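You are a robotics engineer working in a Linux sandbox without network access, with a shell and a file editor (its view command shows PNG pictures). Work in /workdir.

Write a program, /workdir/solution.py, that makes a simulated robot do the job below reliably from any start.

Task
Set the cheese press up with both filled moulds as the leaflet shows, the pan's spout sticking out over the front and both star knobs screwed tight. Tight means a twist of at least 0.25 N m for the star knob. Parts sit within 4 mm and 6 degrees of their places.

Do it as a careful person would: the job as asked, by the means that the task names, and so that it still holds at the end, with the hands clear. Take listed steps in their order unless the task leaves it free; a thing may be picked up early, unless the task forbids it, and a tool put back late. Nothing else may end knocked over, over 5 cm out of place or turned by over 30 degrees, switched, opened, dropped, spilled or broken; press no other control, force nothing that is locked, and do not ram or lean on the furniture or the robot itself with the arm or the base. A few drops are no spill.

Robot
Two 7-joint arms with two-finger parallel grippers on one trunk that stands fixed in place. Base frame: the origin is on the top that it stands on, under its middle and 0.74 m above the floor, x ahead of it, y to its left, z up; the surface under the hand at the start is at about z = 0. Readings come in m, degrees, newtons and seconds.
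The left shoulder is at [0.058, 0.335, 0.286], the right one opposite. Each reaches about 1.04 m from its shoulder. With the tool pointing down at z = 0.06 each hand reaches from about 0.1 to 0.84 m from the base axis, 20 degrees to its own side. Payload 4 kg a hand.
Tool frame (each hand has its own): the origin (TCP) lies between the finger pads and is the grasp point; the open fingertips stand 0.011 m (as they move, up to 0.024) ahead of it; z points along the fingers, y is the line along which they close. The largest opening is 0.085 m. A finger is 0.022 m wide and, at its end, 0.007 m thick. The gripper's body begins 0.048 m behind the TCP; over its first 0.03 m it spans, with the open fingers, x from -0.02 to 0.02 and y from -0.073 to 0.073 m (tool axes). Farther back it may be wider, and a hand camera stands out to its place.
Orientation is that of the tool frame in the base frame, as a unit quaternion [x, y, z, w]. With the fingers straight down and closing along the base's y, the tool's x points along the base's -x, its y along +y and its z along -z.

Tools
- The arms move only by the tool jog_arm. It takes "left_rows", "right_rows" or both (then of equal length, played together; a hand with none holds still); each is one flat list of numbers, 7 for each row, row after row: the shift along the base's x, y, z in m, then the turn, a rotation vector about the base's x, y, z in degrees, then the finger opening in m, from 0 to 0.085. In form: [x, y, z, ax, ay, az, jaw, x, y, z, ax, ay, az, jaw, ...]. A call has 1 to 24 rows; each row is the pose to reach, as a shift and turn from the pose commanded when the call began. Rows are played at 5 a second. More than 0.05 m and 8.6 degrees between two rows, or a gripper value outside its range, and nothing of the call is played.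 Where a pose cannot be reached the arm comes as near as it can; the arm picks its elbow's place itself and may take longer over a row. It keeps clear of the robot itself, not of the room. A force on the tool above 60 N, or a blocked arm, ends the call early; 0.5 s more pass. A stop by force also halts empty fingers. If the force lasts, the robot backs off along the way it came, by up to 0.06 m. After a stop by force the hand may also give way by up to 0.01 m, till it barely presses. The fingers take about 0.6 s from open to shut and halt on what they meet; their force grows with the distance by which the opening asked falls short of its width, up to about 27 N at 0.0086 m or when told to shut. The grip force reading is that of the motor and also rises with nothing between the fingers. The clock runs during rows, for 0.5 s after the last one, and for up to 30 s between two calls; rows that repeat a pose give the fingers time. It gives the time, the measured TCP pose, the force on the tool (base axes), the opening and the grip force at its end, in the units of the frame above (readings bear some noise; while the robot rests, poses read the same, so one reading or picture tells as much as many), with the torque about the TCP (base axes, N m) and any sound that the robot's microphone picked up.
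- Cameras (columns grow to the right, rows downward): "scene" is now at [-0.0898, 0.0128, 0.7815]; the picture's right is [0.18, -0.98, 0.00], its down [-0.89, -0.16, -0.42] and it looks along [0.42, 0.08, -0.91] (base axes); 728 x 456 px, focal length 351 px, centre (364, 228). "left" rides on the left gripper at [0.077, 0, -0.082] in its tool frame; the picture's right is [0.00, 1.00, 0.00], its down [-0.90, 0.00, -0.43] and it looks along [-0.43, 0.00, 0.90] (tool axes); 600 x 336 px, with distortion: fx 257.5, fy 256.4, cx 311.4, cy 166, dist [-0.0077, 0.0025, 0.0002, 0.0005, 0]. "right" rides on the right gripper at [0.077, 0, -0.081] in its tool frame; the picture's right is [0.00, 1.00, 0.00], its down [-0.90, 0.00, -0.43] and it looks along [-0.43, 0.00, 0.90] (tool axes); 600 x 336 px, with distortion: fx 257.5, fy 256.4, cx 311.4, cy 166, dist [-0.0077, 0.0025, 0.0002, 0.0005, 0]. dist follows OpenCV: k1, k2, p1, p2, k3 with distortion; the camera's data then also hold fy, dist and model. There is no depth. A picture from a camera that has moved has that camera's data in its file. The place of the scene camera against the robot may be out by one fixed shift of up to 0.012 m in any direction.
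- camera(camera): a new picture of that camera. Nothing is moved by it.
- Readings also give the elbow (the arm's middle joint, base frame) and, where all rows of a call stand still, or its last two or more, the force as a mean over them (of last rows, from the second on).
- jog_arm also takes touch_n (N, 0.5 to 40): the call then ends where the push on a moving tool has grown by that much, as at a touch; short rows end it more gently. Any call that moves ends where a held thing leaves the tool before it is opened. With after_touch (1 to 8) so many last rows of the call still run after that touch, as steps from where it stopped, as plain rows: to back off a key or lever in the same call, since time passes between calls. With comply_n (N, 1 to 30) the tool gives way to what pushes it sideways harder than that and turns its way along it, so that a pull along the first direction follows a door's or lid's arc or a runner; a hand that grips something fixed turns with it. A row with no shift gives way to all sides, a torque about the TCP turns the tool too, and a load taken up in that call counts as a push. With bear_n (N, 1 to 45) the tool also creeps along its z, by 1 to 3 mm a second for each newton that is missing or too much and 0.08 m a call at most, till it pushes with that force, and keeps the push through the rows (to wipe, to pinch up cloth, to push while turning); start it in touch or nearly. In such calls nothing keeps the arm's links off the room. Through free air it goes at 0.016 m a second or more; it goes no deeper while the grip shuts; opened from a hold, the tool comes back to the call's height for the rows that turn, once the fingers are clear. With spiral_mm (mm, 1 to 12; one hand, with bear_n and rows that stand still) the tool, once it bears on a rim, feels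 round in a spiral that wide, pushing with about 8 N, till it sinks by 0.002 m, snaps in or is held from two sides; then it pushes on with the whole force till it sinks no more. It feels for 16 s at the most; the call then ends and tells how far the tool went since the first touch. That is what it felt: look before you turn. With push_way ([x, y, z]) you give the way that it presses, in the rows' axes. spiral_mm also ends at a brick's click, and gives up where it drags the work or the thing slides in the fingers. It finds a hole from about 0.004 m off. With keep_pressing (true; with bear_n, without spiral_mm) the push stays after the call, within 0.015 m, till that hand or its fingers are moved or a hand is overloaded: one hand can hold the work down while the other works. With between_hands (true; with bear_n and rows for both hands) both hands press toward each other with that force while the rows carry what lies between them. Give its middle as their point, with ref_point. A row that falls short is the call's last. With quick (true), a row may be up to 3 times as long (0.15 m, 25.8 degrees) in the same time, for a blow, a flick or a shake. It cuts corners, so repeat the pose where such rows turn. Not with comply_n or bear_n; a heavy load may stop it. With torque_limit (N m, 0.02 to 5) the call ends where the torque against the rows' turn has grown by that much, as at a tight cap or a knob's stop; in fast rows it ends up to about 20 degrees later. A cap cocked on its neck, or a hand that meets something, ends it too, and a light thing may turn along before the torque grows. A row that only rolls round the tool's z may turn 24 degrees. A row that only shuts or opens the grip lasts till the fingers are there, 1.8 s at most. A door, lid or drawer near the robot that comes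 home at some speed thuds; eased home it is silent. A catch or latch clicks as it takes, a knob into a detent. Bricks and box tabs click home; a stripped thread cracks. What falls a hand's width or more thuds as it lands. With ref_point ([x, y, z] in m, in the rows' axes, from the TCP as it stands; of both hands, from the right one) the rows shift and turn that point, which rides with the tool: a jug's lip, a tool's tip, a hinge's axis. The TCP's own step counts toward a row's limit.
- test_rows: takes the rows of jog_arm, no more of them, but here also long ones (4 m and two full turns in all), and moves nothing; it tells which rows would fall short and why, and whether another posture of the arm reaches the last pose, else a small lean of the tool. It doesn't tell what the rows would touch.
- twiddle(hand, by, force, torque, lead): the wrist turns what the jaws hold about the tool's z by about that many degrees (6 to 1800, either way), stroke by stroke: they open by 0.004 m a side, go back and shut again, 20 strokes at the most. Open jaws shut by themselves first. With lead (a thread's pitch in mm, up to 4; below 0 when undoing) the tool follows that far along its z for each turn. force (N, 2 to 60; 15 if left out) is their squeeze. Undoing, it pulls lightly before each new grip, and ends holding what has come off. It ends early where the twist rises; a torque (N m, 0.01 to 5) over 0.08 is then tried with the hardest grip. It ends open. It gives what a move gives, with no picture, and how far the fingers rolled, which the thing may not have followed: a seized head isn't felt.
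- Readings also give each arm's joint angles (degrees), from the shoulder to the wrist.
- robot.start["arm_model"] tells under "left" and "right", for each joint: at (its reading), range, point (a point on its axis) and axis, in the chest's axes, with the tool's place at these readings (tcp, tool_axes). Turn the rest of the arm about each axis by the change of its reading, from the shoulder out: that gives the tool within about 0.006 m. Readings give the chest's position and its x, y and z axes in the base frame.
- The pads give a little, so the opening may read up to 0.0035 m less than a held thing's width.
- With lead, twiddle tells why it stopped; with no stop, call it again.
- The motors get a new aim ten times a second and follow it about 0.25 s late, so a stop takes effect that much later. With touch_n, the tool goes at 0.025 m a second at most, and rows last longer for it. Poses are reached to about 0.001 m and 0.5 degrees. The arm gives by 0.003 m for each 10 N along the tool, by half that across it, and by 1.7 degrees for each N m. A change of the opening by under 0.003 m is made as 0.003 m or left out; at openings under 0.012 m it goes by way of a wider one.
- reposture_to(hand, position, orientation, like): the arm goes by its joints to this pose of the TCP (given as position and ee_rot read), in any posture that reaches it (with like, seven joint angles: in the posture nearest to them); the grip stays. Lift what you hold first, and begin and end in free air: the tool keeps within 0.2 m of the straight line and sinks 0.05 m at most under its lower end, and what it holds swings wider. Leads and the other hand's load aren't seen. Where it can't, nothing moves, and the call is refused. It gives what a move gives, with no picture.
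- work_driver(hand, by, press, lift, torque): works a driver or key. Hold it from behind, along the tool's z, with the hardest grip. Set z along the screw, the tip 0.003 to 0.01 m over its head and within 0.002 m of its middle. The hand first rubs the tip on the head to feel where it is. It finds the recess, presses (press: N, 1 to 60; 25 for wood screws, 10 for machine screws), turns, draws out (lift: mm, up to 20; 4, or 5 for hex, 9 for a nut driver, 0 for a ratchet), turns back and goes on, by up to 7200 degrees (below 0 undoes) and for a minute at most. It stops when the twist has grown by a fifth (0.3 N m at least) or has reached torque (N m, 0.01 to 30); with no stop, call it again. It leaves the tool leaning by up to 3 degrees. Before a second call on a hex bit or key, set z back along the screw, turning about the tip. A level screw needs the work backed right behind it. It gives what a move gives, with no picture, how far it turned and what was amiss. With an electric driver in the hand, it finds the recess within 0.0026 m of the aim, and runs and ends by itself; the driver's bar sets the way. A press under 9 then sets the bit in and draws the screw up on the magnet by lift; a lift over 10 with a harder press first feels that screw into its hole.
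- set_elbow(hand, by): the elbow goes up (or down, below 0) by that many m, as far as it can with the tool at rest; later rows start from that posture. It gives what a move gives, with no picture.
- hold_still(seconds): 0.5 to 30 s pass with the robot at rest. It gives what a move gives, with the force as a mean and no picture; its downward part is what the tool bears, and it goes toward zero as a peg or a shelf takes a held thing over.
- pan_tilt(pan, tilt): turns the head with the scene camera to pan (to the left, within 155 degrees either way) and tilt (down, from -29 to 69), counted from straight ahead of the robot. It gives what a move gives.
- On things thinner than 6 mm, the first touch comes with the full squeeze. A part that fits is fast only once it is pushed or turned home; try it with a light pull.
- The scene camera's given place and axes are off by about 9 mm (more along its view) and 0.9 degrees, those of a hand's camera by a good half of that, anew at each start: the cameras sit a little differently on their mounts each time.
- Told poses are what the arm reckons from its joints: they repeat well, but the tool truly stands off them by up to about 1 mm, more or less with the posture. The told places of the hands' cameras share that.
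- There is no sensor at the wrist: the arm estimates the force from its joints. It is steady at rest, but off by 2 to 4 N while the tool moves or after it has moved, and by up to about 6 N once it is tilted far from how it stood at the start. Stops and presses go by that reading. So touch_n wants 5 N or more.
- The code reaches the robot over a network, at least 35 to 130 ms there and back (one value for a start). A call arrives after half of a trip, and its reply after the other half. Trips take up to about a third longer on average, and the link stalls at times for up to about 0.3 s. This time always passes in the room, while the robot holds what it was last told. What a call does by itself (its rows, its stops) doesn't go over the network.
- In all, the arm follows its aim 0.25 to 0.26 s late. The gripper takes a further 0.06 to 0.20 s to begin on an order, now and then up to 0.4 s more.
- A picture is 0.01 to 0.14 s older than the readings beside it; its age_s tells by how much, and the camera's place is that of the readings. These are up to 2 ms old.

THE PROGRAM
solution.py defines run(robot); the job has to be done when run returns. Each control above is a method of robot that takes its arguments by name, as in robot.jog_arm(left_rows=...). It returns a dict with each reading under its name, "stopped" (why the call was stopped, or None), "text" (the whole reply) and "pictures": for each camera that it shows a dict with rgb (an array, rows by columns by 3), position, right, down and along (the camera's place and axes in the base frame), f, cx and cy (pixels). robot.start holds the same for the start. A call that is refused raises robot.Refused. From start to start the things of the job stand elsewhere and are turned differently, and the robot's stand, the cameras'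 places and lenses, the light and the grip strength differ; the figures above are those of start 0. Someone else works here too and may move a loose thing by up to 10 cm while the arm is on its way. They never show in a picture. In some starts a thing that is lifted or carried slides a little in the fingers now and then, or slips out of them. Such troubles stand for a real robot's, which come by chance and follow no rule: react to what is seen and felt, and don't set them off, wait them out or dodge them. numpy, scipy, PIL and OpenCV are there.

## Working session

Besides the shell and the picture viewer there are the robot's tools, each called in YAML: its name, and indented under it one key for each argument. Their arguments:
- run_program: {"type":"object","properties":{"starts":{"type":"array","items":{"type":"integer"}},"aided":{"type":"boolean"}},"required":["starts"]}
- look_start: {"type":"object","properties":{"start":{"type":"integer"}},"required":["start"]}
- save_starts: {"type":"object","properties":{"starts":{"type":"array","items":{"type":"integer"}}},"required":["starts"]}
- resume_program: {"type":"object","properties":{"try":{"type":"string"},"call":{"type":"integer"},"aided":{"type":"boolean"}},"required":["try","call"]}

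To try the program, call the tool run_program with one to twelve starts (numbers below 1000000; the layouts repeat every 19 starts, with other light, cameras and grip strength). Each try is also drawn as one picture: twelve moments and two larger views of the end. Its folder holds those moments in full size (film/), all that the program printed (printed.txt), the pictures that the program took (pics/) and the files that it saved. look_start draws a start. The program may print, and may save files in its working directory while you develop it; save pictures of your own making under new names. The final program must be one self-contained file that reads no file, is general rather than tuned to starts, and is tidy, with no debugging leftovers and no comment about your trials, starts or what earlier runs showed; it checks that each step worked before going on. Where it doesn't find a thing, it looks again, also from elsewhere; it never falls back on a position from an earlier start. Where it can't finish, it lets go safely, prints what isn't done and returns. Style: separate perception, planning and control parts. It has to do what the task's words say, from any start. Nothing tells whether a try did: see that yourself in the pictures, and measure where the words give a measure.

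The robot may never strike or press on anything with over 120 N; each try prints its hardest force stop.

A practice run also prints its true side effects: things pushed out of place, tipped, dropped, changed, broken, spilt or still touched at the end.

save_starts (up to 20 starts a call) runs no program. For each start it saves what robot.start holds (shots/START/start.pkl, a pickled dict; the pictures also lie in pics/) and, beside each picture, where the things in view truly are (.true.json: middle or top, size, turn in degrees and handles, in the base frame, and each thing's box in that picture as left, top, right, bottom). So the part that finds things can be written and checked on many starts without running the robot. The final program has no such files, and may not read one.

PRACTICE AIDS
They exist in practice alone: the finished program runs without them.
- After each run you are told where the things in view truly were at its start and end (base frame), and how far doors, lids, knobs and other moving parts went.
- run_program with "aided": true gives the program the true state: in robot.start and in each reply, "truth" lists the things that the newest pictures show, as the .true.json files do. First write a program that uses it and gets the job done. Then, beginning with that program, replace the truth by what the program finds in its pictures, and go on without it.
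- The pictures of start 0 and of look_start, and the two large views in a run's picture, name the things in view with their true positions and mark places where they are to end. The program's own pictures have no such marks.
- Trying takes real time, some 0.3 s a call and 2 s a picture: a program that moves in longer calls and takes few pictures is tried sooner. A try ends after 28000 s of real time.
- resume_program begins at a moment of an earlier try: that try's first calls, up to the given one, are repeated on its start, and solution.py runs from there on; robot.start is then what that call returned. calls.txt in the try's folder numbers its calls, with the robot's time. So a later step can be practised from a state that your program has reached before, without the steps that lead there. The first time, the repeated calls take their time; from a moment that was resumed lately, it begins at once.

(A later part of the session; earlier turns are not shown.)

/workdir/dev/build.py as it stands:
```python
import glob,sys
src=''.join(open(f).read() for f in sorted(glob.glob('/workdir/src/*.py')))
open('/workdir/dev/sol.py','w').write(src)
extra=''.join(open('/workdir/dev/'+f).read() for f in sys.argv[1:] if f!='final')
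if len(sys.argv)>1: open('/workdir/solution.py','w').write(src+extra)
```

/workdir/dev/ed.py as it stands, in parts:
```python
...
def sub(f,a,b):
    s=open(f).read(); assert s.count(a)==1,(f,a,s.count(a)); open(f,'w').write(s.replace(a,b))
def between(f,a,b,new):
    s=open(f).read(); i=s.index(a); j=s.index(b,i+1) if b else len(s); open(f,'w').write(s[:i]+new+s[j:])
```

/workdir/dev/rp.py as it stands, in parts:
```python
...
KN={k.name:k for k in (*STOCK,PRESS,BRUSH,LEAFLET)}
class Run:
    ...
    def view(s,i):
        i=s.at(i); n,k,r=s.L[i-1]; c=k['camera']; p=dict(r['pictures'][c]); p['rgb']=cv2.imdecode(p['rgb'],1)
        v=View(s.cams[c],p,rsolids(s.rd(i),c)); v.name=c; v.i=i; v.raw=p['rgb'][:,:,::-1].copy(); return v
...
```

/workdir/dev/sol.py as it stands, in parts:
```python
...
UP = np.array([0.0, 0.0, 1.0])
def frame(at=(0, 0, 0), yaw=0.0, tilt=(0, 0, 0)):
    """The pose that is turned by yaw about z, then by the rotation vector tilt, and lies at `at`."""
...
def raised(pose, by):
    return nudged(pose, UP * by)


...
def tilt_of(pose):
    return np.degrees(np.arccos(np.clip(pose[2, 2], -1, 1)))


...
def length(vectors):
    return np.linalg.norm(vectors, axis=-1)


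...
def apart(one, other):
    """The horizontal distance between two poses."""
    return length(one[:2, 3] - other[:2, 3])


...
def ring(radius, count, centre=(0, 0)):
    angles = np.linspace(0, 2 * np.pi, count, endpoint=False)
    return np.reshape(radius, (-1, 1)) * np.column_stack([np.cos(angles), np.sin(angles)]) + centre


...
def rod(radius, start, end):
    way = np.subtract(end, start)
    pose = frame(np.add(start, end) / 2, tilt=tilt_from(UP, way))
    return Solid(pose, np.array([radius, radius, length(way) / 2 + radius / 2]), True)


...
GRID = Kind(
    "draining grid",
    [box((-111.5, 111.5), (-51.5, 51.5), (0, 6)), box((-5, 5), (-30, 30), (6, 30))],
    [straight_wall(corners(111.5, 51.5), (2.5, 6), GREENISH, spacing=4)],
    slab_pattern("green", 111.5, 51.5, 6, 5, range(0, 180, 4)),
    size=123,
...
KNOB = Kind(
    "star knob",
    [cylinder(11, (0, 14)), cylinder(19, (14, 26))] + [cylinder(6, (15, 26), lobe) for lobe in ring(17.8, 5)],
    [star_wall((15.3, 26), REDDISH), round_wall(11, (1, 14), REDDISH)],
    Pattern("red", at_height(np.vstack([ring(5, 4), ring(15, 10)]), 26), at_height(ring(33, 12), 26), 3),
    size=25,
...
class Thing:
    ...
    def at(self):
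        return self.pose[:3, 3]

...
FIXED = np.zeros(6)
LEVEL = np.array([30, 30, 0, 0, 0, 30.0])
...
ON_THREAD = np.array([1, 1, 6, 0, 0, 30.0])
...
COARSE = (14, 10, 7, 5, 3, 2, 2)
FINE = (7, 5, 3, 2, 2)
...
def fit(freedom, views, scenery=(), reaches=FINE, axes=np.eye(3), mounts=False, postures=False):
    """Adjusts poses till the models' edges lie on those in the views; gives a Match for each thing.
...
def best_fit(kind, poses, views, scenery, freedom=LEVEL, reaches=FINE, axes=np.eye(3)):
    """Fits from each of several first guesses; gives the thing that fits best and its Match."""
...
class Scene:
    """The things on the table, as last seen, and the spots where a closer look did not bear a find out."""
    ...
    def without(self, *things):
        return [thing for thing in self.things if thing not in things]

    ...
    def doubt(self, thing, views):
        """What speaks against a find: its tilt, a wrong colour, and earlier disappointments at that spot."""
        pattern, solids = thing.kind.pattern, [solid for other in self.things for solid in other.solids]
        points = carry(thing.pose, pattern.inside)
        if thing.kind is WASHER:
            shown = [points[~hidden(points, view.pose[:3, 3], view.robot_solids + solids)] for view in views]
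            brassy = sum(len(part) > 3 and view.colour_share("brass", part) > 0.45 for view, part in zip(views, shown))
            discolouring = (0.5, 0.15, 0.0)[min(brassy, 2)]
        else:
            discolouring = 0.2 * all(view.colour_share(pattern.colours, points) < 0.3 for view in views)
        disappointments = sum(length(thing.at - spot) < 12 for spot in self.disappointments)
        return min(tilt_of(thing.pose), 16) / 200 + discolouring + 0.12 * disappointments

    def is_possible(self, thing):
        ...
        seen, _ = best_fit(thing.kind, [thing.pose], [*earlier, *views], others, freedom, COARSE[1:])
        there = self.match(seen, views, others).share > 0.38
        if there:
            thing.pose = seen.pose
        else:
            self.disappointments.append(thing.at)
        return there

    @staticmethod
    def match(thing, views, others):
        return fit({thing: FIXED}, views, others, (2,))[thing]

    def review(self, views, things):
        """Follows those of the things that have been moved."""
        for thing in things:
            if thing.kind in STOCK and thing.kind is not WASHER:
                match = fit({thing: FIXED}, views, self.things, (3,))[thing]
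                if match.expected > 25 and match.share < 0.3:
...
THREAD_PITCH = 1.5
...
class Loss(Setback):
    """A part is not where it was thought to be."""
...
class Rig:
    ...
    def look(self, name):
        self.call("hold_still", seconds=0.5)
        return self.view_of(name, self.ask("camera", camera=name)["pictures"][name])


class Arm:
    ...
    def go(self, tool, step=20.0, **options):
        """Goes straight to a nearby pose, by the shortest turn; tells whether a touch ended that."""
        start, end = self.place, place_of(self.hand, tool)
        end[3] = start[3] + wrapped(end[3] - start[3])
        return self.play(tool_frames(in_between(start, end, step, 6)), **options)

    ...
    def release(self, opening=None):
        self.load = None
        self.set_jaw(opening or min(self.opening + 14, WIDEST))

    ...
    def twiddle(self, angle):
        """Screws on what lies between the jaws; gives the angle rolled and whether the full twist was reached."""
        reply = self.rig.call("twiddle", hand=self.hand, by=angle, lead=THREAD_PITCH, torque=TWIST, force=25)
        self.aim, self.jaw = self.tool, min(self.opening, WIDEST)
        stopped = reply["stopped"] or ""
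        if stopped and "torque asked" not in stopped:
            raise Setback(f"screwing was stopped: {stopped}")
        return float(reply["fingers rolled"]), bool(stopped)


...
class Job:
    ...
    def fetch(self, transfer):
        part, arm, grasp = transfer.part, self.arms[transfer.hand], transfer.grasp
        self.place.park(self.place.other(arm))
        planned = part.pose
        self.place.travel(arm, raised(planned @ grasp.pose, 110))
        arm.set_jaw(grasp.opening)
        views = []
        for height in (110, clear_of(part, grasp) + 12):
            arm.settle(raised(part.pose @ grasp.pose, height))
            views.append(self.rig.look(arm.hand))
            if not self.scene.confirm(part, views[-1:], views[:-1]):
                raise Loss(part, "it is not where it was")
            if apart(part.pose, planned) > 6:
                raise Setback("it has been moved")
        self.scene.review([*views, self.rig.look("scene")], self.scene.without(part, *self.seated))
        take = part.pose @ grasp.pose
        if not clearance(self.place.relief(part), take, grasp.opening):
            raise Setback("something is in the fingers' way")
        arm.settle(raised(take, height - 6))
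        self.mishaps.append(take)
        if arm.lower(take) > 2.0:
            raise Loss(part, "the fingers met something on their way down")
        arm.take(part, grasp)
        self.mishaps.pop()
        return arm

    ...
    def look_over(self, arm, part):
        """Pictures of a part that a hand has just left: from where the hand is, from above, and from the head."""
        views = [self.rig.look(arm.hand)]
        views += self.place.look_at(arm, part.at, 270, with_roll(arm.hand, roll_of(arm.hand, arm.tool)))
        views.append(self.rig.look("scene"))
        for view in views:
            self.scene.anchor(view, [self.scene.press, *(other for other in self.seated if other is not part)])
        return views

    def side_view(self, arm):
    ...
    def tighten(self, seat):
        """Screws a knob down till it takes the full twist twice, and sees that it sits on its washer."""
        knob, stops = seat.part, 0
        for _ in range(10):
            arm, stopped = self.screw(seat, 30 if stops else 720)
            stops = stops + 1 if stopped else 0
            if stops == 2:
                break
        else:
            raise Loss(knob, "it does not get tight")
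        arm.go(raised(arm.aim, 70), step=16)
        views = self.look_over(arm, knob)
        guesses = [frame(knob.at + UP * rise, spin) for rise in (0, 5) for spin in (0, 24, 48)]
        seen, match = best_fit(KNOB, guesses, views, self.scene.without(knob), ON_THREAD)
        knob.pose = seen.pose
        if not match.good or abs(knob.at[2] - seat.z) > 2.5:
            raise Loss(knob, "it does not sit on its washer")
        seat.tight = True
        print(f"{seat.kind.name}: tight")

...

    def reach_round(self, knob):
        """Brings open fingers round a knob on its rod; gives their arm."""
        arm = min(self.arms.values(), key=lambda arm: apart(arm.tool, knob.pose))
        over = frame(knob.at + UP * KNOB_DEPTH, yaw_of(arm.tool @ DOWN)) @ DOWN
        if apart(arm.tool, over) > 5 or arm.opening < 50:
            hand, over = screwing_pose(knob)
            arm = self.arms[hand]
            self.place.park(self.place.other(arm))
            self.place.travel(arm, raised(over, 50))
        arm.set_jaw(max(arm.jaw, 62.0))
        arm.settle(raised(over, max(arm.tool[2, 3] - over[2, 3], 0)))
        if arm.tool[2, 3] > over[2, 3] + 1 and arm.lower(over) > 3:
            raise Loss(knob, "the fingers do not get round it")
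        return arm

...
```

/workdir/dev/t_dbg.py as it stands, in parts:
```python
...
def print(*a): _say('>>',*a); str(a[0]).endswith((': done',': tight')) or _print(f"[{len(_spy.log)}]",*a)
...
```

```bash
cd /workdir/dev; python rp.py 026_start105 3 0.7 89 94 96; cat > j3.py <<'EOF'
import re,glob,collections,sys
rows=collections.defaultdict(list)
for f in sorted(sum([glob.glob(f'../runs/{p}*/trace.txt') for p in sys.argv[1:]],[])):
    prev=None
    for l in open(f):
        m=re.match(r"\[(\d+)\]  confirm (.*?) (True|False) .*?\['([\d.]+)/(\d+)'\]",l)
        if m:
            cur=(f.split('/')[2],int(m[1]),m[2],m[3],float(m[4]),int(m[5]))
            if prev and prev[2]==cur[2] and cur[1]-prev[1]<9 and prev[3]=='True':
                rows[cur[2]].append((prev[4],cur[4],cur[3],cur[0],cur[1],cur[5])); prev=None
            else:
                if cur[4]<0.62: print('first',cur)
                prev=cur
for k,v in rows.items():
    print(k,len(v),'first min',min(x[0] for x in v),'lowest second',sorted(v,key=lambda x:x[1]/x[0])[:4])
EOF
python j3.py 016 017 018 02
```

```text
first ('018_start34', 250, 'whey pan', 'False', 0.02, 88)
first ('018_start34', 435, 'whey pan', 'False', 0.2, 69)
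first ('018_start35', 634, 'washer', 'False', 0.18, 36)
first ('018_start36', 642, 'washer', 'False', 0.02, 38)
first ('018_start36', 683, 'washer', 'False', 0.12, 21)
first ('018_start46', 685, 'beam', 'True', 0.4, 152)
first ('024_start36', 44, 'washer', 'True', 0.55, 23)
beam 36 first min 0.4 lowest second [(0.96, 0.0, 'False', '017_start31', 339, 93), (0.96, 0.02, 'False', '017_start29', 323, 82), (0.96, 0.93, 'True', '016_start2', 95, 84), (0.96, 0.93, 'True', '017_start26', 385, 80)]
washer 65 first min 0.55 lowest second [(0.86, 0.0, 'False', '018_start35', 665, 36), (0.86, 0.75, 'True', '016_start10', 137, 36), (0.86, 0.76, 'True', '016_start10', 172, 37), (0.86, 0.76, 'True', '026_start108', 477, 36)]
star knob 64 first min 0.66 lowest second [(0.68, 0.39, 'True', '023_start46', 270, 54), (0.77, 0.52, 'True', '021_start32', 160, 54), (0.78, 0.63, 'True', '026_start106', 557, 54), (0.79, 0.64, 'True', '017_start24', 437, 54)]
whey pan 33 first min 0.71 lowest second [(0.93, 0.0, 'False', '017_start26', 94, 71), (0.89, 0.0, 'False', '018_start34', 135, 85), (0.89, 0.0, 'False', '026_start104', 94, 39), (0.91, 0.44, 'True', '026_start105', 94, 71)]
draining grid 27 first min 0.74 lowest second [(0.95, 0.71, 'True', '017_start28', 133, 129), (0.95, 0.72, 'True', '026_start101', 136, 129), (0.96, 0.74, 'True', '026_start109', 138, 129), (0.93, 0.76, 'True', '026_start104', 166, 128)]
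cheese mould 59 first min 0.86 lowest second [(0.92, 0.0, 'False', '018_start32', 276, 105), (0.94, 0.01, 'False', '026_start108', 177, 102), (0.9, 0.01, 'False', '018_start36', 180, 101), (0.91, 0.02, 'False', '018_start46', 260, 70)]
follower 52 first min 0.71 lowest second [(0.75, 0.0, 'False', '017_start28', 248, 58), (0.88, 0.69, 'True', '026_start109', 265, 59), (0.77, 0.61, 'True', '017_start29', 251, 59), (0.78, 0.64, 'True', '017_start29', 285, 60)]
```

View /workdir/v/a.png

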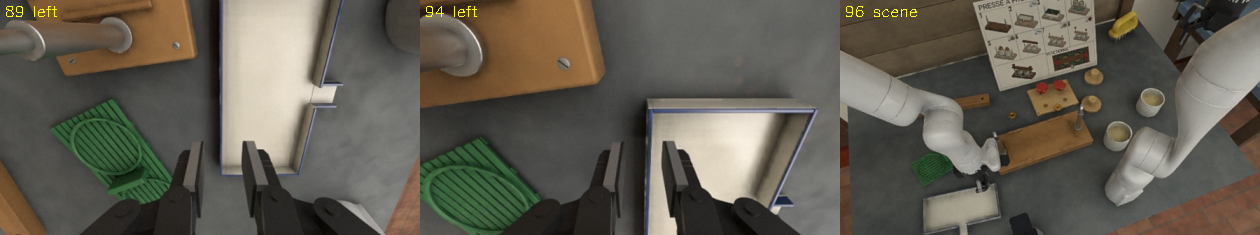

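```bash
cd /workdir/dev; cat > j4.py <<'EOF'
"""Collect low looks of long parts: (kind, pose, hand view, scene view)."""
from rp import *
import re
cases=[]
for d in sorted(glob.glob('/workdir/runs/026*')+glob.glob('/workdir/runs/017*')):
    R=None; prev=None
    for l in open(d+'/trace.txt'):
        m=re.match(r"\[(\d+)\]  confirm (whey pan|draining grid|beam) (True|False) \(([-\d.]+),([-\d.]+),([-\d.]+)\) y([-\d.]+) t([\d.]+) \['([\d.]+)/(\d+)'\]",l)
        if m:
            i=int(m[1])
            if prev and i-prev<9 and m[3]=='True':
                R=R or Run(os.path.basename(d))
                nxt=min(p for p in R.pics if p>i)
                cases.append((os.path.basename(d),i,m[2],frame((float(m[4]),float(m[5]),float(m[6])),float(m[7])),R,[R.view(i),R.view(nxt)]))
            prev=i
print(len(cases))
for d,i,k,pose,R,V in cases:
    kind=KN[k]; others=[R.S.press]
    sh=lambda p,V,r=3: fit({(t:=Thing(kind,p)):FIXED},V,others,(r,))[t]
    here=sh(pose,V).share
    along=[sh(pose@frame((s,0,0)),V).share for s in (-90,-50,-25,25,50,90)]
    rnd=[sh(pose@frame((*s,0)),V[:1],2).share for r in (50,90) for s in ring(r,36) if abs(s[1])>1]
    print(d,i,k[:5],V[1].name,f'here {here:.2f}',[f'{m.share:.2f}/{m.expected:.0f}' for m in (sh(pose,[v]) for v in V)],'along',np.round(along,2),'other max',np.round(sorted(rnd)[-2:],2))
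EOF
python build.py >/dev/null; timeout 570 python j4.py
```

```text
53
017_start23 96 whey  scene here 0.89 ['0.77/38', '0.89/135'] along [0.27 0.36 0.51 0.5  0.46 0.43] other max [0.06 0.1 ]
017_start23 134 drain scene here 0.90 ['0.81/114', '0.95/116'] along [0.4  0.41 0.51 0.47 0.37 0.32] other max [0.4  0.53]
017_start23 194 drain scene here 0.62 ['0.56/114', '0.64/111'] along [0.18 0.16 0.22 0.2  0.2  0.2 ] other max [0.42 0.5 ]
017_start24 94 whey  scene here 0.93 ['0.82/82', '0.96/142'] along [0.42 0.47 0.59 0.59 0.64 0.61] other max [0.44 0.54]
017_start24 132 drain scene here 0.91 ['0.84/127', '0.95/118'] along [0.39 0.44 0.49 0.49 0.41 0.36] other max [0.44 0.54]
017_start24 324 beam scene here 0.91 ['0.94/92', '0.87/163'] along [0.61 0.68 0.75 0.75 0.69 0.6 ] other max [0.01 0.02]
017_start25 95 whey  scene here 0.83 ['0.84/73', '0.59/16'] along [0.37 0.55 0.63 0.52 0.33 0.38] other max [0.04 0.09]
017_start25 141 drain scene here 0.89 ['0.83/128', '0.92/68'] along [0.44 0.44 0.5  0.51 0.39 0.33] other max [0.39 0.48]
017_start25 328 beam scene here 0.86 ['0.93/80', '0.78/120'] along [0.61 0.67 0.74 0.8  0.8  0.75] other max [0.   0.01]
017_start26 125 whey  scene here 0.84 ['0.78/39', '0.81/107'] along [0.31 0.42 0.46 0.43 0.33 0.27] other max [0.13 0.15]
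017_start26 165 whey  scene here 0.86 ['0.81/39', '0.83/103'] along [0.35 0.48 0.49 0.46 0.34 0.3 ] other max [0.17 0.27]
017_start26 203 drain scene here 0.93 ['0.89/113', '0.92/128'] along [0.46 0.51 0.61 0.64 0.6  0.6 ] other max [0.49 0.58]
017_start26 385 beam scene here 0.96 ['0.93/80', '0.94/97'] along [0.87 0.88 0.88 0.86 0.85 0.75] other max [0.03 0.04]
017_start28 95 whey  scene here 0.85 ['0.82/74', '0.76/20'] along [0.65 0.78 0.73 0.55 0.39 0.4 ] other max [0.08 0.09]
017_start28 133 drain scene here 0.82 ['0.71/129', '0.93/80'] along [0.39 0.4  0.46 0.45 0.35 0.29] other max [0.39 0.4 ]
017_start28 350 beam scene here 0.89 ['0.93/84', '0.83/161'] along [0.64 0.68 0.72 0.72 0.67 0.65] other max [0.01 0.01]
017_start29 90 whey  scene here 0.88 ['0.89/69', '0.84/117'] along [0.32 0.44 0.53 0.6  0.57 0.49] other max [0.06 0.17]
017_start29 128 drain scene here 0.95 ['0.90/117', '0.95/113'] along [0.41 0.41 0.44 0.45 0.37 0.33] other max [0.41 0.6 ]
017_start29 354 beam scene here 0.90 ['0.93/84', '0.85/161'] along [0.6  0.69 0.72 0.72 0.66 0.57] other max [0. 0.]
017_start31 95 whey  scene here 0.91 ['0.73/40', '0.93/95'] along [0.26 0.34 0.46 0.44 0.49 0.45] other max [0.06 0.08]
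017_start31 143 drain scene here 0.95 ['0.92/120', '0.95/107'] along [0.47 0.43 0.51 0.5  0.43 0.38] other max [0.4  0.54]
017_start31 371 beam scene here 0.92 ['0.94/94', '0.87/158'] along [0.65 0.7  0.77 0.75 0.69 0.63] other max [0.01 0.01]
026_start100 94 whey  scene here 0.94 ['0.86/82', '0.95/142'] along [0.43 0.49 0.61 0.61 0.67 0.62] other max [0.16 0.36]
026_start100 136 drain scene here 0.94 ['0.89/115', '0.95/118'] along [0.4  0.45 0.49 0.49 0.43 0.35] other max [0.48 0.55]
026_start100 372 beam scene here 0.90 ['0.94/88', '0.85/163'] along [0.61 0.68 0.75 0.74 0.68 0.59] other max [0. 0.]
026_start101 95 whey  scene here 0.90 ['0.88/76', '0.76/23'] along [0.4  0.56 0.68 0.51 0.38 0.39] other max [0.08 0.18]
026_start101 136 drain scene here 0.84 ['0.74/129', '0.94/90'] along [0.43 0.44 0.46 0.44 0.36 0.32] other max [0.44 0.45]
026_start101 347 beam scene here 0.90 ['0.94/94', '0.81/107'] along [0.63 0.73 0.78 0.81 0.78 0.7 ] other max [0.01 0.03]
026_start102 94 whey  scene here 0.89 ['0.85/71', '0.87/136'] along [0.34 0.42 0.51 0.57 0.6  0.55] other max [0.07 0.08]
026_start102 135 drain scene here 0.96 ['0.92/114', '0.96/128'] along [0.45 0.51 0.6  0.65 0.59 0.6 ] other max [0.52 0.66]
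026_start102 404 beam scene here 0.97 ['0.93/76', '0.94/97'] along [0.86 0.88 0.88 0.86 0.85 0.77] other max [0.03 0.05]
026_start103 94 whey  scene here 0.92 ['0.85/83', '0.92/117'] along [0.49 0.55 0.7  0.69 0.66 0.56] other max [0.16 0.63]
026_start103 139 drain scene here 0.93 ['0.85/112', '0.95/127'] along [0.41 0.45 0.51 0.51 0.42 0.39] other max [0.51 0.59]
026_start103 346 beam scene here 0.89 ['0.94/90', '0.83/162'] along [0.59 0.68 0.73 0.73 0.67 0.58] other max [0. 0.]
026_start104 125 whey  scene here 0.76 ['0.78/40', '0.00/1'] along [0.24 0.37 0.49 0.48 0.28 0.21] other max [0.08 0.21]
026_start104 166 drain scene here 0.84 ['0.76/128', '0.92/71'] along [0.46 0.44 0.49 0.47 0.39 0.34] other max [0.4  0.41]
026_start104 375 beam scene here 0.92 ['0.94/98', '0.87/161'] along [0.63 0.7  0.76 0.76 0.7  0.65] other max [0.03 0.05]
026_start105 94 whey  scene here 0.20 ['0.44/72', '0.06/140'] along [0.51 0.2  0.22 0.19 0.22 0.16] other max [0.12 0.29]
026_start105 151 whey  scene here 0.64 ['0.75/73', '0.55/137'] along [0.33 0.42 0.57 0.56 0.48 0.38] other max [0.05 0.06]
026_start105 203 drain scene here 0.93 ['0.87/113', '0.95/113'] along [0.43 0.42 0.47 0.46 0.4  0.35] other max [0.51 0.63]
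026_start105 418 beam scene here 0.92 ['0.94/90', '0.88/162'] along [0.61 0.68 0.75 0.75 0.7  0.6 ] other max [0.01 0.01]
026_start106 92 whey  scene here 0.82 ['0.79/87', '0.80/101'] along [0.52 0.62 0.61 0.6  0.46 0.44] other max [0.2  0.65]
026_start106 134 drain scene here 0.96 ['0.93/114', '0.95/106'] along [0.56 0.54 0.59 0.5  0.42 0.35] other max [0.45 0.52]
026_start106 380 beam scene here 0.93 ['0.94/90', '0.89/161'] along [0.63 0.7  0.76 0.76 0.69 0.61] other max [0.   0.01]
026_start107 94 whey  scene here 0.93 ['0.77/37', '0.94/89'] along [0.23 0.34 0.49 0.47 0.51 0.46] other max [0.09 0.1 ]
026_start107 137 drain scene here 0.90 ['0.81/109', '0.95/107'] along [0.45 0.45 0.51 0.48 0.41 0.34] other max [0.45 0.52]
026_start107 345 beam scene here 0.88 ['0.93/80', '0.82/161'] along [0.64 0.67 0.71 0.72 0.7  0.67] other max [0.   0.02]
026_start108 95 whey  scene here 0.90 ['0.73/70', '0.96/138'] along [0.29 0.39 0.51 0.57 0.58 0.55] other max [0.06 0.06]
026_start108 135 drain scene here 0.96 ['0.93/104', '0.95/108'] along [0.47 0.47 0.53 0.53 0.45 0.35] other max [0.47 0.6 ]
026_start108 376 beam scene here 0.95 ['0.93/78', '0.92/108'] along [0.75 0.83 0.88 0.87 0.86 0.78] other max [0.01 0.02]
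026_start109 95 whey  scene here 0.83 ['0.81/39', '0.54/7'] along [0.52 0.59 0.62 0.37 0.3  0.24] other max [0.07 0.18]
026_start109 138 drain scene here 0.83 ['0.75/129', '0.92/66'] along [0.32 0.35 0.43 0.4  0.32 0.26] other max [0.4  0.41]
026_start109 353 beam scene here 0.94 ['0.93/76', '0.90/124'] along [0.59 0.7  0.76 0.83 0.78 0.7 ] other max [0.   0.02]
```

```bash
cd /workdir; sed -n 150,295p src/c_perception.py; cat dev/ed.py; grep -n "size" src/b_models.py | head
```

```text
        offset = offsets[best[1]] + np.clip(0.25 * (before[best] - after[best]) / bend, -0.25, 0.25)
        self.found = merit[best] > 0
        self.targets = pixels + self.normals * offset[:, None]

    def misfit(self):
        """Pixels from each model edge to the one found, the points, and pixels gained per mm that they move."""
        pose = self.view.pose
        placed = carry(self.thing.pose, self.points)
        local = carry(inverse(pose), placed)
        flat = local[:, :2] / local[:, 2:]
        slope = self.normals * self.view.focal / local[:, 2:]
        slope = np.column_stack([slope, -(slope * flat).sum(1)]) @ pose[:3, :3].T
        return ((self.targets - flat * self.view.focal - self.view.centre) * self.normals).sum(1), placed, slope

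    def hits(self):
        misfit, _, slope = self.misfit()
        return self.weights * self.found * (np.abs(misfit) < np.maximum(1.2, 0.7 * length(slope)))


@dataclass
class Match:
    """How much of a thing's edges should have shown, and how much of it did."""

    expected: float = 0.0
    found: float = 0.0

    @property
    def share(self):
        return self.found / (self.expected + 6.0)

    @property
    def good(self):
        return self.share > 0.5


def fit(freedom, views, scenery=(), reaches=FINE, axes=np.eye(3), mounts=False, postures=False):
    """Adjusts poses till the models' edges lie on those in the views; gives a Match for each thing.

    `freedom` tells for each thing how far it may go along `axes`. With `mounts` the cameras' mounts are
    adjusted too, with `postures` the small error of each single view. `scenery` may hide edges.
    """
    spreads = {thing: spread * [1, 1, 1, 1, 1, not thing.kind.round] for thing, spread in freedom.items()}
    spreads.update({view.camera: MOUNT_ERROR for view in views if mounts})
    spreads.update({view: POSTURE_ERROR for view in views if postures})
    slots = {owner: np.arange(6) + 6 * index for index, owner in enumerate(spreads)}
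    spread = np.concatenate(list(spreads.values()))
    free = spread > 0
    state = np.concatenate([getattr(owner, "mount", getattr(owner, "slack", FIXED)) for owner in spreads])
    everything = set(scenery) | set(freedom)
    for reach in reaches:
        all_edges = []
        for thing in freedom:
            others = [solid.grown(0.5) for other in everything - {thing} for solid in other.solids]
            all_edges += [edges for view in views if len((edges := Edges(thing, view, others)).points)]
        for edges in all_edges:
            edges.search(reach)
        for _ in range(3 if free.any() else 0):
            stiffness = np.diag(1 / np.maximum(spread, 1e-3) ** 2)
            pull = -stiffness @ state
            for edges in all_edges:
                slot, rows, misfit = _equations(edges, slots, axes)
                weights = edges.weights * edges.found / (1 + (misfit / max(0.5, reach / 4)) ** 2)
                stiffness[np.ix_(slot, slot)] += rows.T @ (rows * weights[:, None])
                pull[slot] += rows.T @ (misfit * weights)
            step = np.zeros(len(state))
            step[free] = np.linalg.solve(stiffness[np.ix_(free, free)], pull[free])
            state += step
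            for owner, slot in slots.items():
                if isinstance(owner, Thing):
                    owner.pose = nudged(owner.pose, axes @ step[slot[:3]], axes @ step[slot[3:]])
                else:
                    setattr(owner, "mount" if isinstance(owner, Camera) else "slack", state[slot].copy())
    matches = {thing: Match() for thing in freedom}
    for edges in all_edges:
        matches[edges.thing].expected += edges.weights.sum()
        matches[edges.thing].found += edges.hits().sum()
    return matches


def _equations(edges, slots, axes):
    """The unknowns that bear on some edges, how the edges move with them, and how far they are off."""
    misfit, points, slope = edges.misfit()
    eye = edges.view.pose
    slot, rows = [], []
    for owner, pivot, basis, sign in (
        (edges.thing, edges.thing.at, axes, 1),
        (edges.view.camera, eye[:3, 3], eye[:3, :3], -1),
        (edges.view, eye[:3, 3], eye[:3, :3], -1),
    ):
        if owner in slots:
            slot.append(slots[owner])
            rows += [sign * slope @ basis, sign * np.radians(np.cross(points - pivot, slope)) @ basis]
    return np.concatenate(slot), np.hstack(rows), misfit


def best_fit(kind, poses, views, scenery, freedom=LEVEL, reaches=FINE, axes=np.eye(3)):
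    """Fits from each of several first guesses; gives the thing that fits best and its Match."""
    results = []
    for pose in poses:
        thing = Thing(kind, pose)
        results.append((thing, fit({thing: freedom}, views, scenery, reaches, axes)[thing]))
    return max(results, key=lambda result: result[1].share)


# ---- Searching for things by their colour --------------------------------------------


def colour_plan(views, masks, colour_maps, xs, ys, z):
    """A colour's share in each cell of a level plane, from all views; nearer ones count more."""
    points = lattice(xs, ys, [z])[:, :, 0]
    total, weight = np.full(points.shape[:2], 0.25e-3), np.full(points.shape[:2], 1e-3)
    for view, mask, colour_map in zip(views, masks, colour_maps):
        pixels, shown = view.project(points)
        distance = np.maximum(length(points - view.pose[:3, 3]), 400)
        nearness = shown * sample(mask, pixels) * (view.focal[0] / distance) ** 2
        total += nearness * sample(colour_map, pixels)
        weight += nearness
    return total / weight


def suspects(pattern, views, screens=(), area=WORK_AREA, base=0.0, count=4, least=0.12):
    """The poses, standing at the height `base` within the area, where a pattern fits best."""
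    points = np.vstack([pattern.inside, pattern.outside])
    signs = np.concatenate([np.full(len(part), sign / len(part)) for part, sign in
                            ((pattern.inside, 1), (pattern.outside, -1))])
    rim = int(length(points[:, :2]).max() / pattern.cell) + 1
    xs, ys = (np.arange(low - rim * pattern.cell, high + rim * pattern.cell, pattern.cell) for low, high in area)
    solids = [solid.grown(4) for thing in screens for solid in thing.solids]
    masks = [view.open_pixels(solids) for view in views]
    colour_maps = [colour_fit(view.image, pattern.colours) for view in views]
    plans = {z: colour_plan(views, masks, colour_maps, xs, ys, z + base) for z in set(points[:, 2])}
    scores = np.zeros((len(pattern.yaws), len(xs) - 2 * rim, len(ys) - 2 * rim))
    for score, yaw in zip(scores, pattern.yaws):
        cells = rim + np.rint(carry(frame(yaw=yaw), points)[:, :2] / pattern.cell).astype(int)
        for (i, j), z, sign in zip(cells, points[:, 2], signs):
            score += sign * plans[z][i : i + score.shape[0], j : j + score.shape[1]]
    best = scores.max(0)
    peaks = np.argwhere((best == ndimage.maximum_filter(best, 9)) & (best > least))
    poses = []
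    for i, j in sorted(peaks, key=lambda peak: -best[tuple(peak)]):
        pose = frame((xs[rim + i], ys[rim + j], base), pattern.yaws[scores[:, i, j].argmax()])
        if len(poses) < count and all(apart(pose, other) > 5 * pattern.cell for other in poses):
            poses.append(pose)
    return poses


A,B,C,D,E_,G,H=['/workdir/src/'+f for f in('a_geometry.py','b_models.py','c_perception.py','d_scene.py','e_planning.py','g_control.py','h_job.py')]
def sub(f,a,b):
    s=open(f).read(); assert s.count(a)==1,(f,a,s.count(a)); open(f,'w').write(s.replace(a,b))
def between(f,a,b,new):
    s=open(f).read(); i=s.index(a); j=s.index(b,i+1) if b else len(s); open(f,'w').write(s[:i]+new+s[j:])
113:    `size` is its reach from the middle, `spins` are the turns at which it fits its place.
120:    size: float
147:    size=183,
161:    size=129,
170:    size=123,
180:    size=42,
191:    size=37.5,
203:    size=166,
213:    size=14.5,
224:    size=25,
```

```bash
cd /workdir/dev; python - <<'EOF'
from ed import *
sub(D,'''        disappointments = sum(length(thing.at - spot) < 12 for spot in self.disappointments)
        return min(tilt_of(thing.pose), 16) / 200 + discolouring + 0.12 * disappointments
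''','''        return min(tilt_of(thing.pose), 16) / 200 + discolouring + 0.12 * self.disappointments_at(thing)

    def disappointments_at(self, thing):
        return sum(length(thing.at - spot) < 12 for spot in self.disappointments)
''')
sub(D,'''    @staticmethod
    def match(thing, views, others):''','''    def has_shifted(self, thing, views):
        """Whether a long thing has been pushed so that many of its edges still fit. A spot is doubted only once."""
        if thing.kind.size < 100 or self.disappointments_at(thing):
            return False
        guesses = [thing.pose @ frame((shift, 0, 0)) for shift in (0, -30, 30, -60, 60, -90, 90)]
        _, here = best_fit(thing.kind, guesses[:1], views, self.without(thing), LEVEL, FINE)
        seen, there = best_fit(thing.kind, guesses[1:], views, self.without(thing), LEVEL, COARSE)
        shifted = here.share < 0.62 or apart(seen.pose, thing.pose) > 6 and there.share > here.share + 0.03
        if shifted:
            self.disappointments.append(thing.at)
        return shifted

    @staticmethod
    def match(thing, views, others):''')
sub(H,'''        self.scene.review([*views, self.rig.look("scene")], self.scene.without(part, *self.seated))
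''','''        views.append(self.rig.look("scene"))
        if self.scene.has_shifted(part, views[1:]):
            raise Loss(part, "it has been pushed along")
        self.scene.review(views, self.scene.without(part, *self.seated))
''')
EOF
grep -n "^COARSE\|^FINE\|^LEVEL\|^FREE" ../src/*.py; python build.py >/dev/null
python - <<'EOF'
s=open('j4.py').read()
s=s[:s.index('for d,i,k,pose,R,V in cases')]
s+='''
import time
for d,i,k,pose,R,V in cases:
    kind=KN[k]
    def test(p):
        S=Scene(); t=Thing(kind,p); S.things=[R.S.press,t]; return S.has_shifted(t,V)
    t0=time.time(); fp=test(pose); dt=time.time()-t0
    sh=[(s,0) for s in (-85,-45,40,75)]
    if kind is GRID:
        sc=lambda s: fit({(t:=Thing(kind,pose@frame((*s,0)))):FIXED},V[:1],[R.S.press],(2,))[t].share
        sh=sh[::3]+sorted([tuple(s) for r in (50,90) for s in ring(r,24) if abs(s[1])>1],key=sc)[-2:]
    print(d,i,k[:5],'FALSE' if fp else 'ok',f'{dt:.1f}s','missed',[np.round(s) for s in sh if not test(pose@frame((*s,0)))],flush=True)
'''
open('j5.py','w').write(s)
EOF
timeout 570 python j5.py
```

```text
../src/c_perception.py:9:LEVEL = np.array([30, 30, 0, 0, 0, 30.0])
../src/c_perception.py:10:FREE = np.array([30, 30, 15, 25, 25, 30.0])
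../src/c_perception.py:17:COARSE = (14, 10, 7, 5, 3, 2, 2)
../src/c_perception.py:18:FINE = (7, 5, 3, 2, 2)
../src/d_scene.py:6:LEVELS = np.array([0, 8, 30, 34, 40, 78, 90, 141.0])
53
017_start23 96 whey  ok 0.4s missed []
017_start23 134 drain ok 0.4s missed []
017_start23 194 drain ok 0.4s missed []
017_start24 94 whey  ok 0.4s missed []
017_start24 132 drain ok 0.4s missed []
017_start24 324 beam ok 0.4s missed []
017_start25 95 whey  ok 0.4s missed []
017_start25 141 drain ok 0.4s missed []
017_start25 328 beam ok 0.4s missed []
017_start26 125 whey  ok 0.4s missed []
017_start26 165 whey  ok 0.4s missed []
017_start26 203 drain ok 0.4s missed [array([75,  0])]
017_start26 385 beam ok 0.4s missed []
017_start28 95 whey  ok 0.4s missed []
017_start28 133 drain ok 0.4s missed []
017_start28 350 beam ok 0.4s missed []
017_start29 90 whey  ok 0.4s missed []
017_start29 128 drain ok 0.4s missed []
017_start29 354 beam ok 0.4s missed []
017_start31 95 whey  ok 0.7s missed []
017_start31 143 drain ok 0.4s missed []
017_start31 371 beam ok 0.4s missed []
026_start100 94 whey  ok 0.4s missed []
026_start100 136 drain ok 0.4s missed []
026_start100 372 beam ok 0.4s missed []
026_start101 95 whey  ok 0.4s missed []
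026_start101 136 drain ok 0.4s missed []
026_start101 347 beam ok 0.4s missed []
026_start102 94 whey  ok 0.4s missed []
026_start102 135 drain ok 0.4s missed [array([75,  0])]
026_start102 404 beam ok 0.4s missed []
026_start103 94 whey  ok 0.4s missed []
026_start103 139 drain ok 0.4s missed []
026_start103 346 beam ok 0.4s missed []
026_start104 125 whey  ok 0.4s missed []
026_start104 166 drain ok 0.4s missed []
026_start104 375 beam ok 0.4s missed []
026_start105 94 whey  FALSE 0.4s missed []
026_start105 151 whey  ok 0.4s missed []
026_start105 203 drain ok 0.4s missed []
026_start105 418 beam ok 0.4s missed []
026_start106 92 whey  ok 0.4s missed []
026_start106 134 drain ok 0.4s missed []
026_start106 380 beam ok 0.4s missed []
026_start107 94 whey  ok 0.4s missed []
026_start107 137 drain ok 0.4s missed []
026_start107 345 beam ok 0.4s missed []
026_start108 95 whey  ok 0.4s missed []
026_start108 135 drain ok 0.4s missed []
026_start108 376 beam ok 0.4s missed []
026_start109 95 whey  ok 0.4s missed []
026_start109 138 drain ok 0.4s missed []
026_start109 353 beam ok 0.4s missed []
```

```bash
cd /workdir/dev; python - <<'EOF'
from ed import *
sub(D,'''        guesses = [thing.pose @ frame((shift, 0, 0)) for shift in (0, -30, 30, -60, 60, -90, 90)]
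        _, here = best_fit(thing.kind, guesses[:1], views, self.without(thing), LEVEL, FINE)
        seen, there = best_fit(thing.kind, guesses[1:], views, self.without(thing), LEVEL, COARSE)
''','''        guesses = [thing.pose @ frame((shift, 0, 0)) for shift in range(-105, 106, 15) if shift]
        _, here = best_fit(thing.kind, [thing.pose], views, self.without(thing))
        seen, there = best_fit(thing.kind, guesses, views, self.without(thing), reaches=COARSE)
''')
sub(G,'''        if stopped and "torque asked" not in stopped:
            raise Setback''','''        if stopped and "torque asked" not in stopped:
            self.release()
            raise Setback''')
between(H,'''        arm.go(raised(arm.aim, 70), step=16)
        views = self.look_over(arm, knob)''','''    def reach_round(self, knob):''','''        self.inspect(arm, knob)
        if abs(knob.at[2] - seat.z) > 2.5:
            raise Loss(knob, "it does not sit on its washer")
        seat.tight = True
        print(f"{seat.kind.name}: tight")

    def screw(self, seat, angle):
        """Turns a knob on its rod; gives the arm that did it, and whether the knob took the full twist."""
        knob = seat.part
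        arm = self.reach_round(knob)
        try:
            rolled, stopped = arm.twiddle(angle)
        except Setback:
            self.inspect(arm, knob)
            raise
        knob.pose = raised(knob.pose, max(-rolled / 360 * THREAD_PITCH, seat.z - knob.at[2]))
        return arm, stopped

    def inspect(self, arm, knob):
        """Lifts a hand off a knob and sees how high that sits on its rod."""
        arm.go(raised(arm.aim, 70), step=16)
        guesses = [frame(knob.at + UP * rise, spin) for rise in (0, 5, -3) for spin in (0, 24, 48)]
        seen, match = best_fit(KNOB, guesses, self.look_over(arm, knob), self.scene.without(knob), ON_THREAD)
        if not match.good:
            raise Loss(knob, "it is not on its rod")
        knob.pose = seen.pose

''')
EOF
grep -n "ON_THREAD" ../src/*.py; python build.py >/dev/null; sed -i 's/^for d,i,k,pose,R,V in cases:/for d,i,k,pose,R,V in [c for c in cases if c[0][-2:] in ("26","02","05")]:/' j5.py; timeout 570 python j5.py; cat mk_resume.py | head -50
```

```text
../src/c_perception.py:11:ON_THREAD = np.array([1, 1, 6, 0, 0, 30.0])
../src/h_job.py:425:        seen, match = best_fit(KNOB, guesses, self.look_over(arm, knob), self.scene.without(knob), ON_THREAD)
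53
017_start26 125 whey  ok 0.8s missed []
017_start26 165 whey  ok 0.9s missed []
017_start26 203 drain ok 0.8s missed []
017_start26 385 beam ok 0.8s missed []
026_start102 94 whey  ok 0.8s missed []
026_start102 135 drain ok 0.8s missed []
026_start102 404 beam ok 0.8s missed []
026_start105 94 whey  FALSE 0.9s missed []
026_start105 151 whey  ok 0.9s missed []
026_start105 203 drain ok 0.8s missed []
026_start105 418 beam ok 0.9s missed []
"python mk_resume.py RUN:index:kind:x:y:z ... -> t_state.py (scene states keyed by the hands' positions)"
from rp import *
out={}
for spec in sys.argv[1:]:
    name,i,kn,*at=spec.split(':'); i=int(i); at=np.array(list(map(float,at))); R=Run(name); kind=next((k for k in STOCK if kn in k.name),None)
    T=[]
    for p in [p for p in R.pics if p<=i][::-1]:
        if R.L[p-1][1]['camera']=='scene':
            for t in R.things(p):
                if sum(u.kind is t.kind for u in T)<STOCK[t.kind] and not any(u.kind is t.kind and apart(u.pose,t.pose)<15 for u in T): T.append(t)
            if len(T)==11: break
    T=[t for t in R.S.things if t.kind in (PRESS,PEG_BOARD,BRUSH,LEAFLET)]+T
    seats=leaflet_steps()
    if kind:
        c=[t for t in T if t.kind is kind and not any(s.kind is kind and s.holds(t,R.S.press) for s in seats)]
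        # the lost one: the part that was last taken
        j=max(j for j in range(i) if R.L[j][0]=='jog_arm' and any(k.endswith('rows') and v[6]==0 and len(v)==7 for k,v in R.L[j][1].items()))
        h='left' if 'left_rows' in R.L[j][1] else 'right'; p=np.array(R.L[j][2][h+'_position'])*1000
        T.remove(min(c,key=lambda t:length(t.at[:2]-p[:2])))
    r=R.rd(i); key=tuple(np.round(np.r_[r['left_position'],r['right_position']]*1000).tolist())
    out[key]=([(t.kind.name,t.pose.round(5).tolist()) for t in T],{c:k.mount.round(3).tolist() for c,k in R.cams.items()},kind and kind.name,at.tolist())
    print(name,i,r['time_s'],key,[(t.kind.name[:6],*t.at.round().astype(int).tolist()) for t in T[4:]])
open('t_state.py','w').write('_STATES='+repr(out)+'''
_init=Job.__init__
def _preload(J,robot):
    _init(J,robot); K={k.name:k for k in (*STOCK,PRESS,BRUSH,LEAFLET)}
    here=np.r_[robot.start['left_position'],robot.start['right_position']]*1000
    key=min(_STATES,key=lambda k:length(here-k)); things,mounts,lost,at=_STATES[key]; _print('state off by',round(length(here-key)))
    S=J.scene; S.things=[Thing(K[n],np.array(p)) for n,p in things]; S.press=S.things[0]; J.place.unknown=[]
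    for c,m in mounts.items(): J.rig.cameras[c].mount=np.array(m)
    for seat in J.seats:
        seat.part=next((t for t in J.loose(seat.kind) if seat.holds(t,S.press)),None); seat.done=bool(seat.part)
    if lost: J.missing.append(Thing(K[lost],frame(at[:3],at[3] if len(at)>3 else 0)))
    _print('seated',sum(s.done for s in J.seats))
Job.__init__=_preload
''')
```

```bash
cd /workdir/dev; python build.py t_dbg.py; python -c "import ast;ast.parse(open('/workdir/solution.py').read())"
```

```text
(no output)
```

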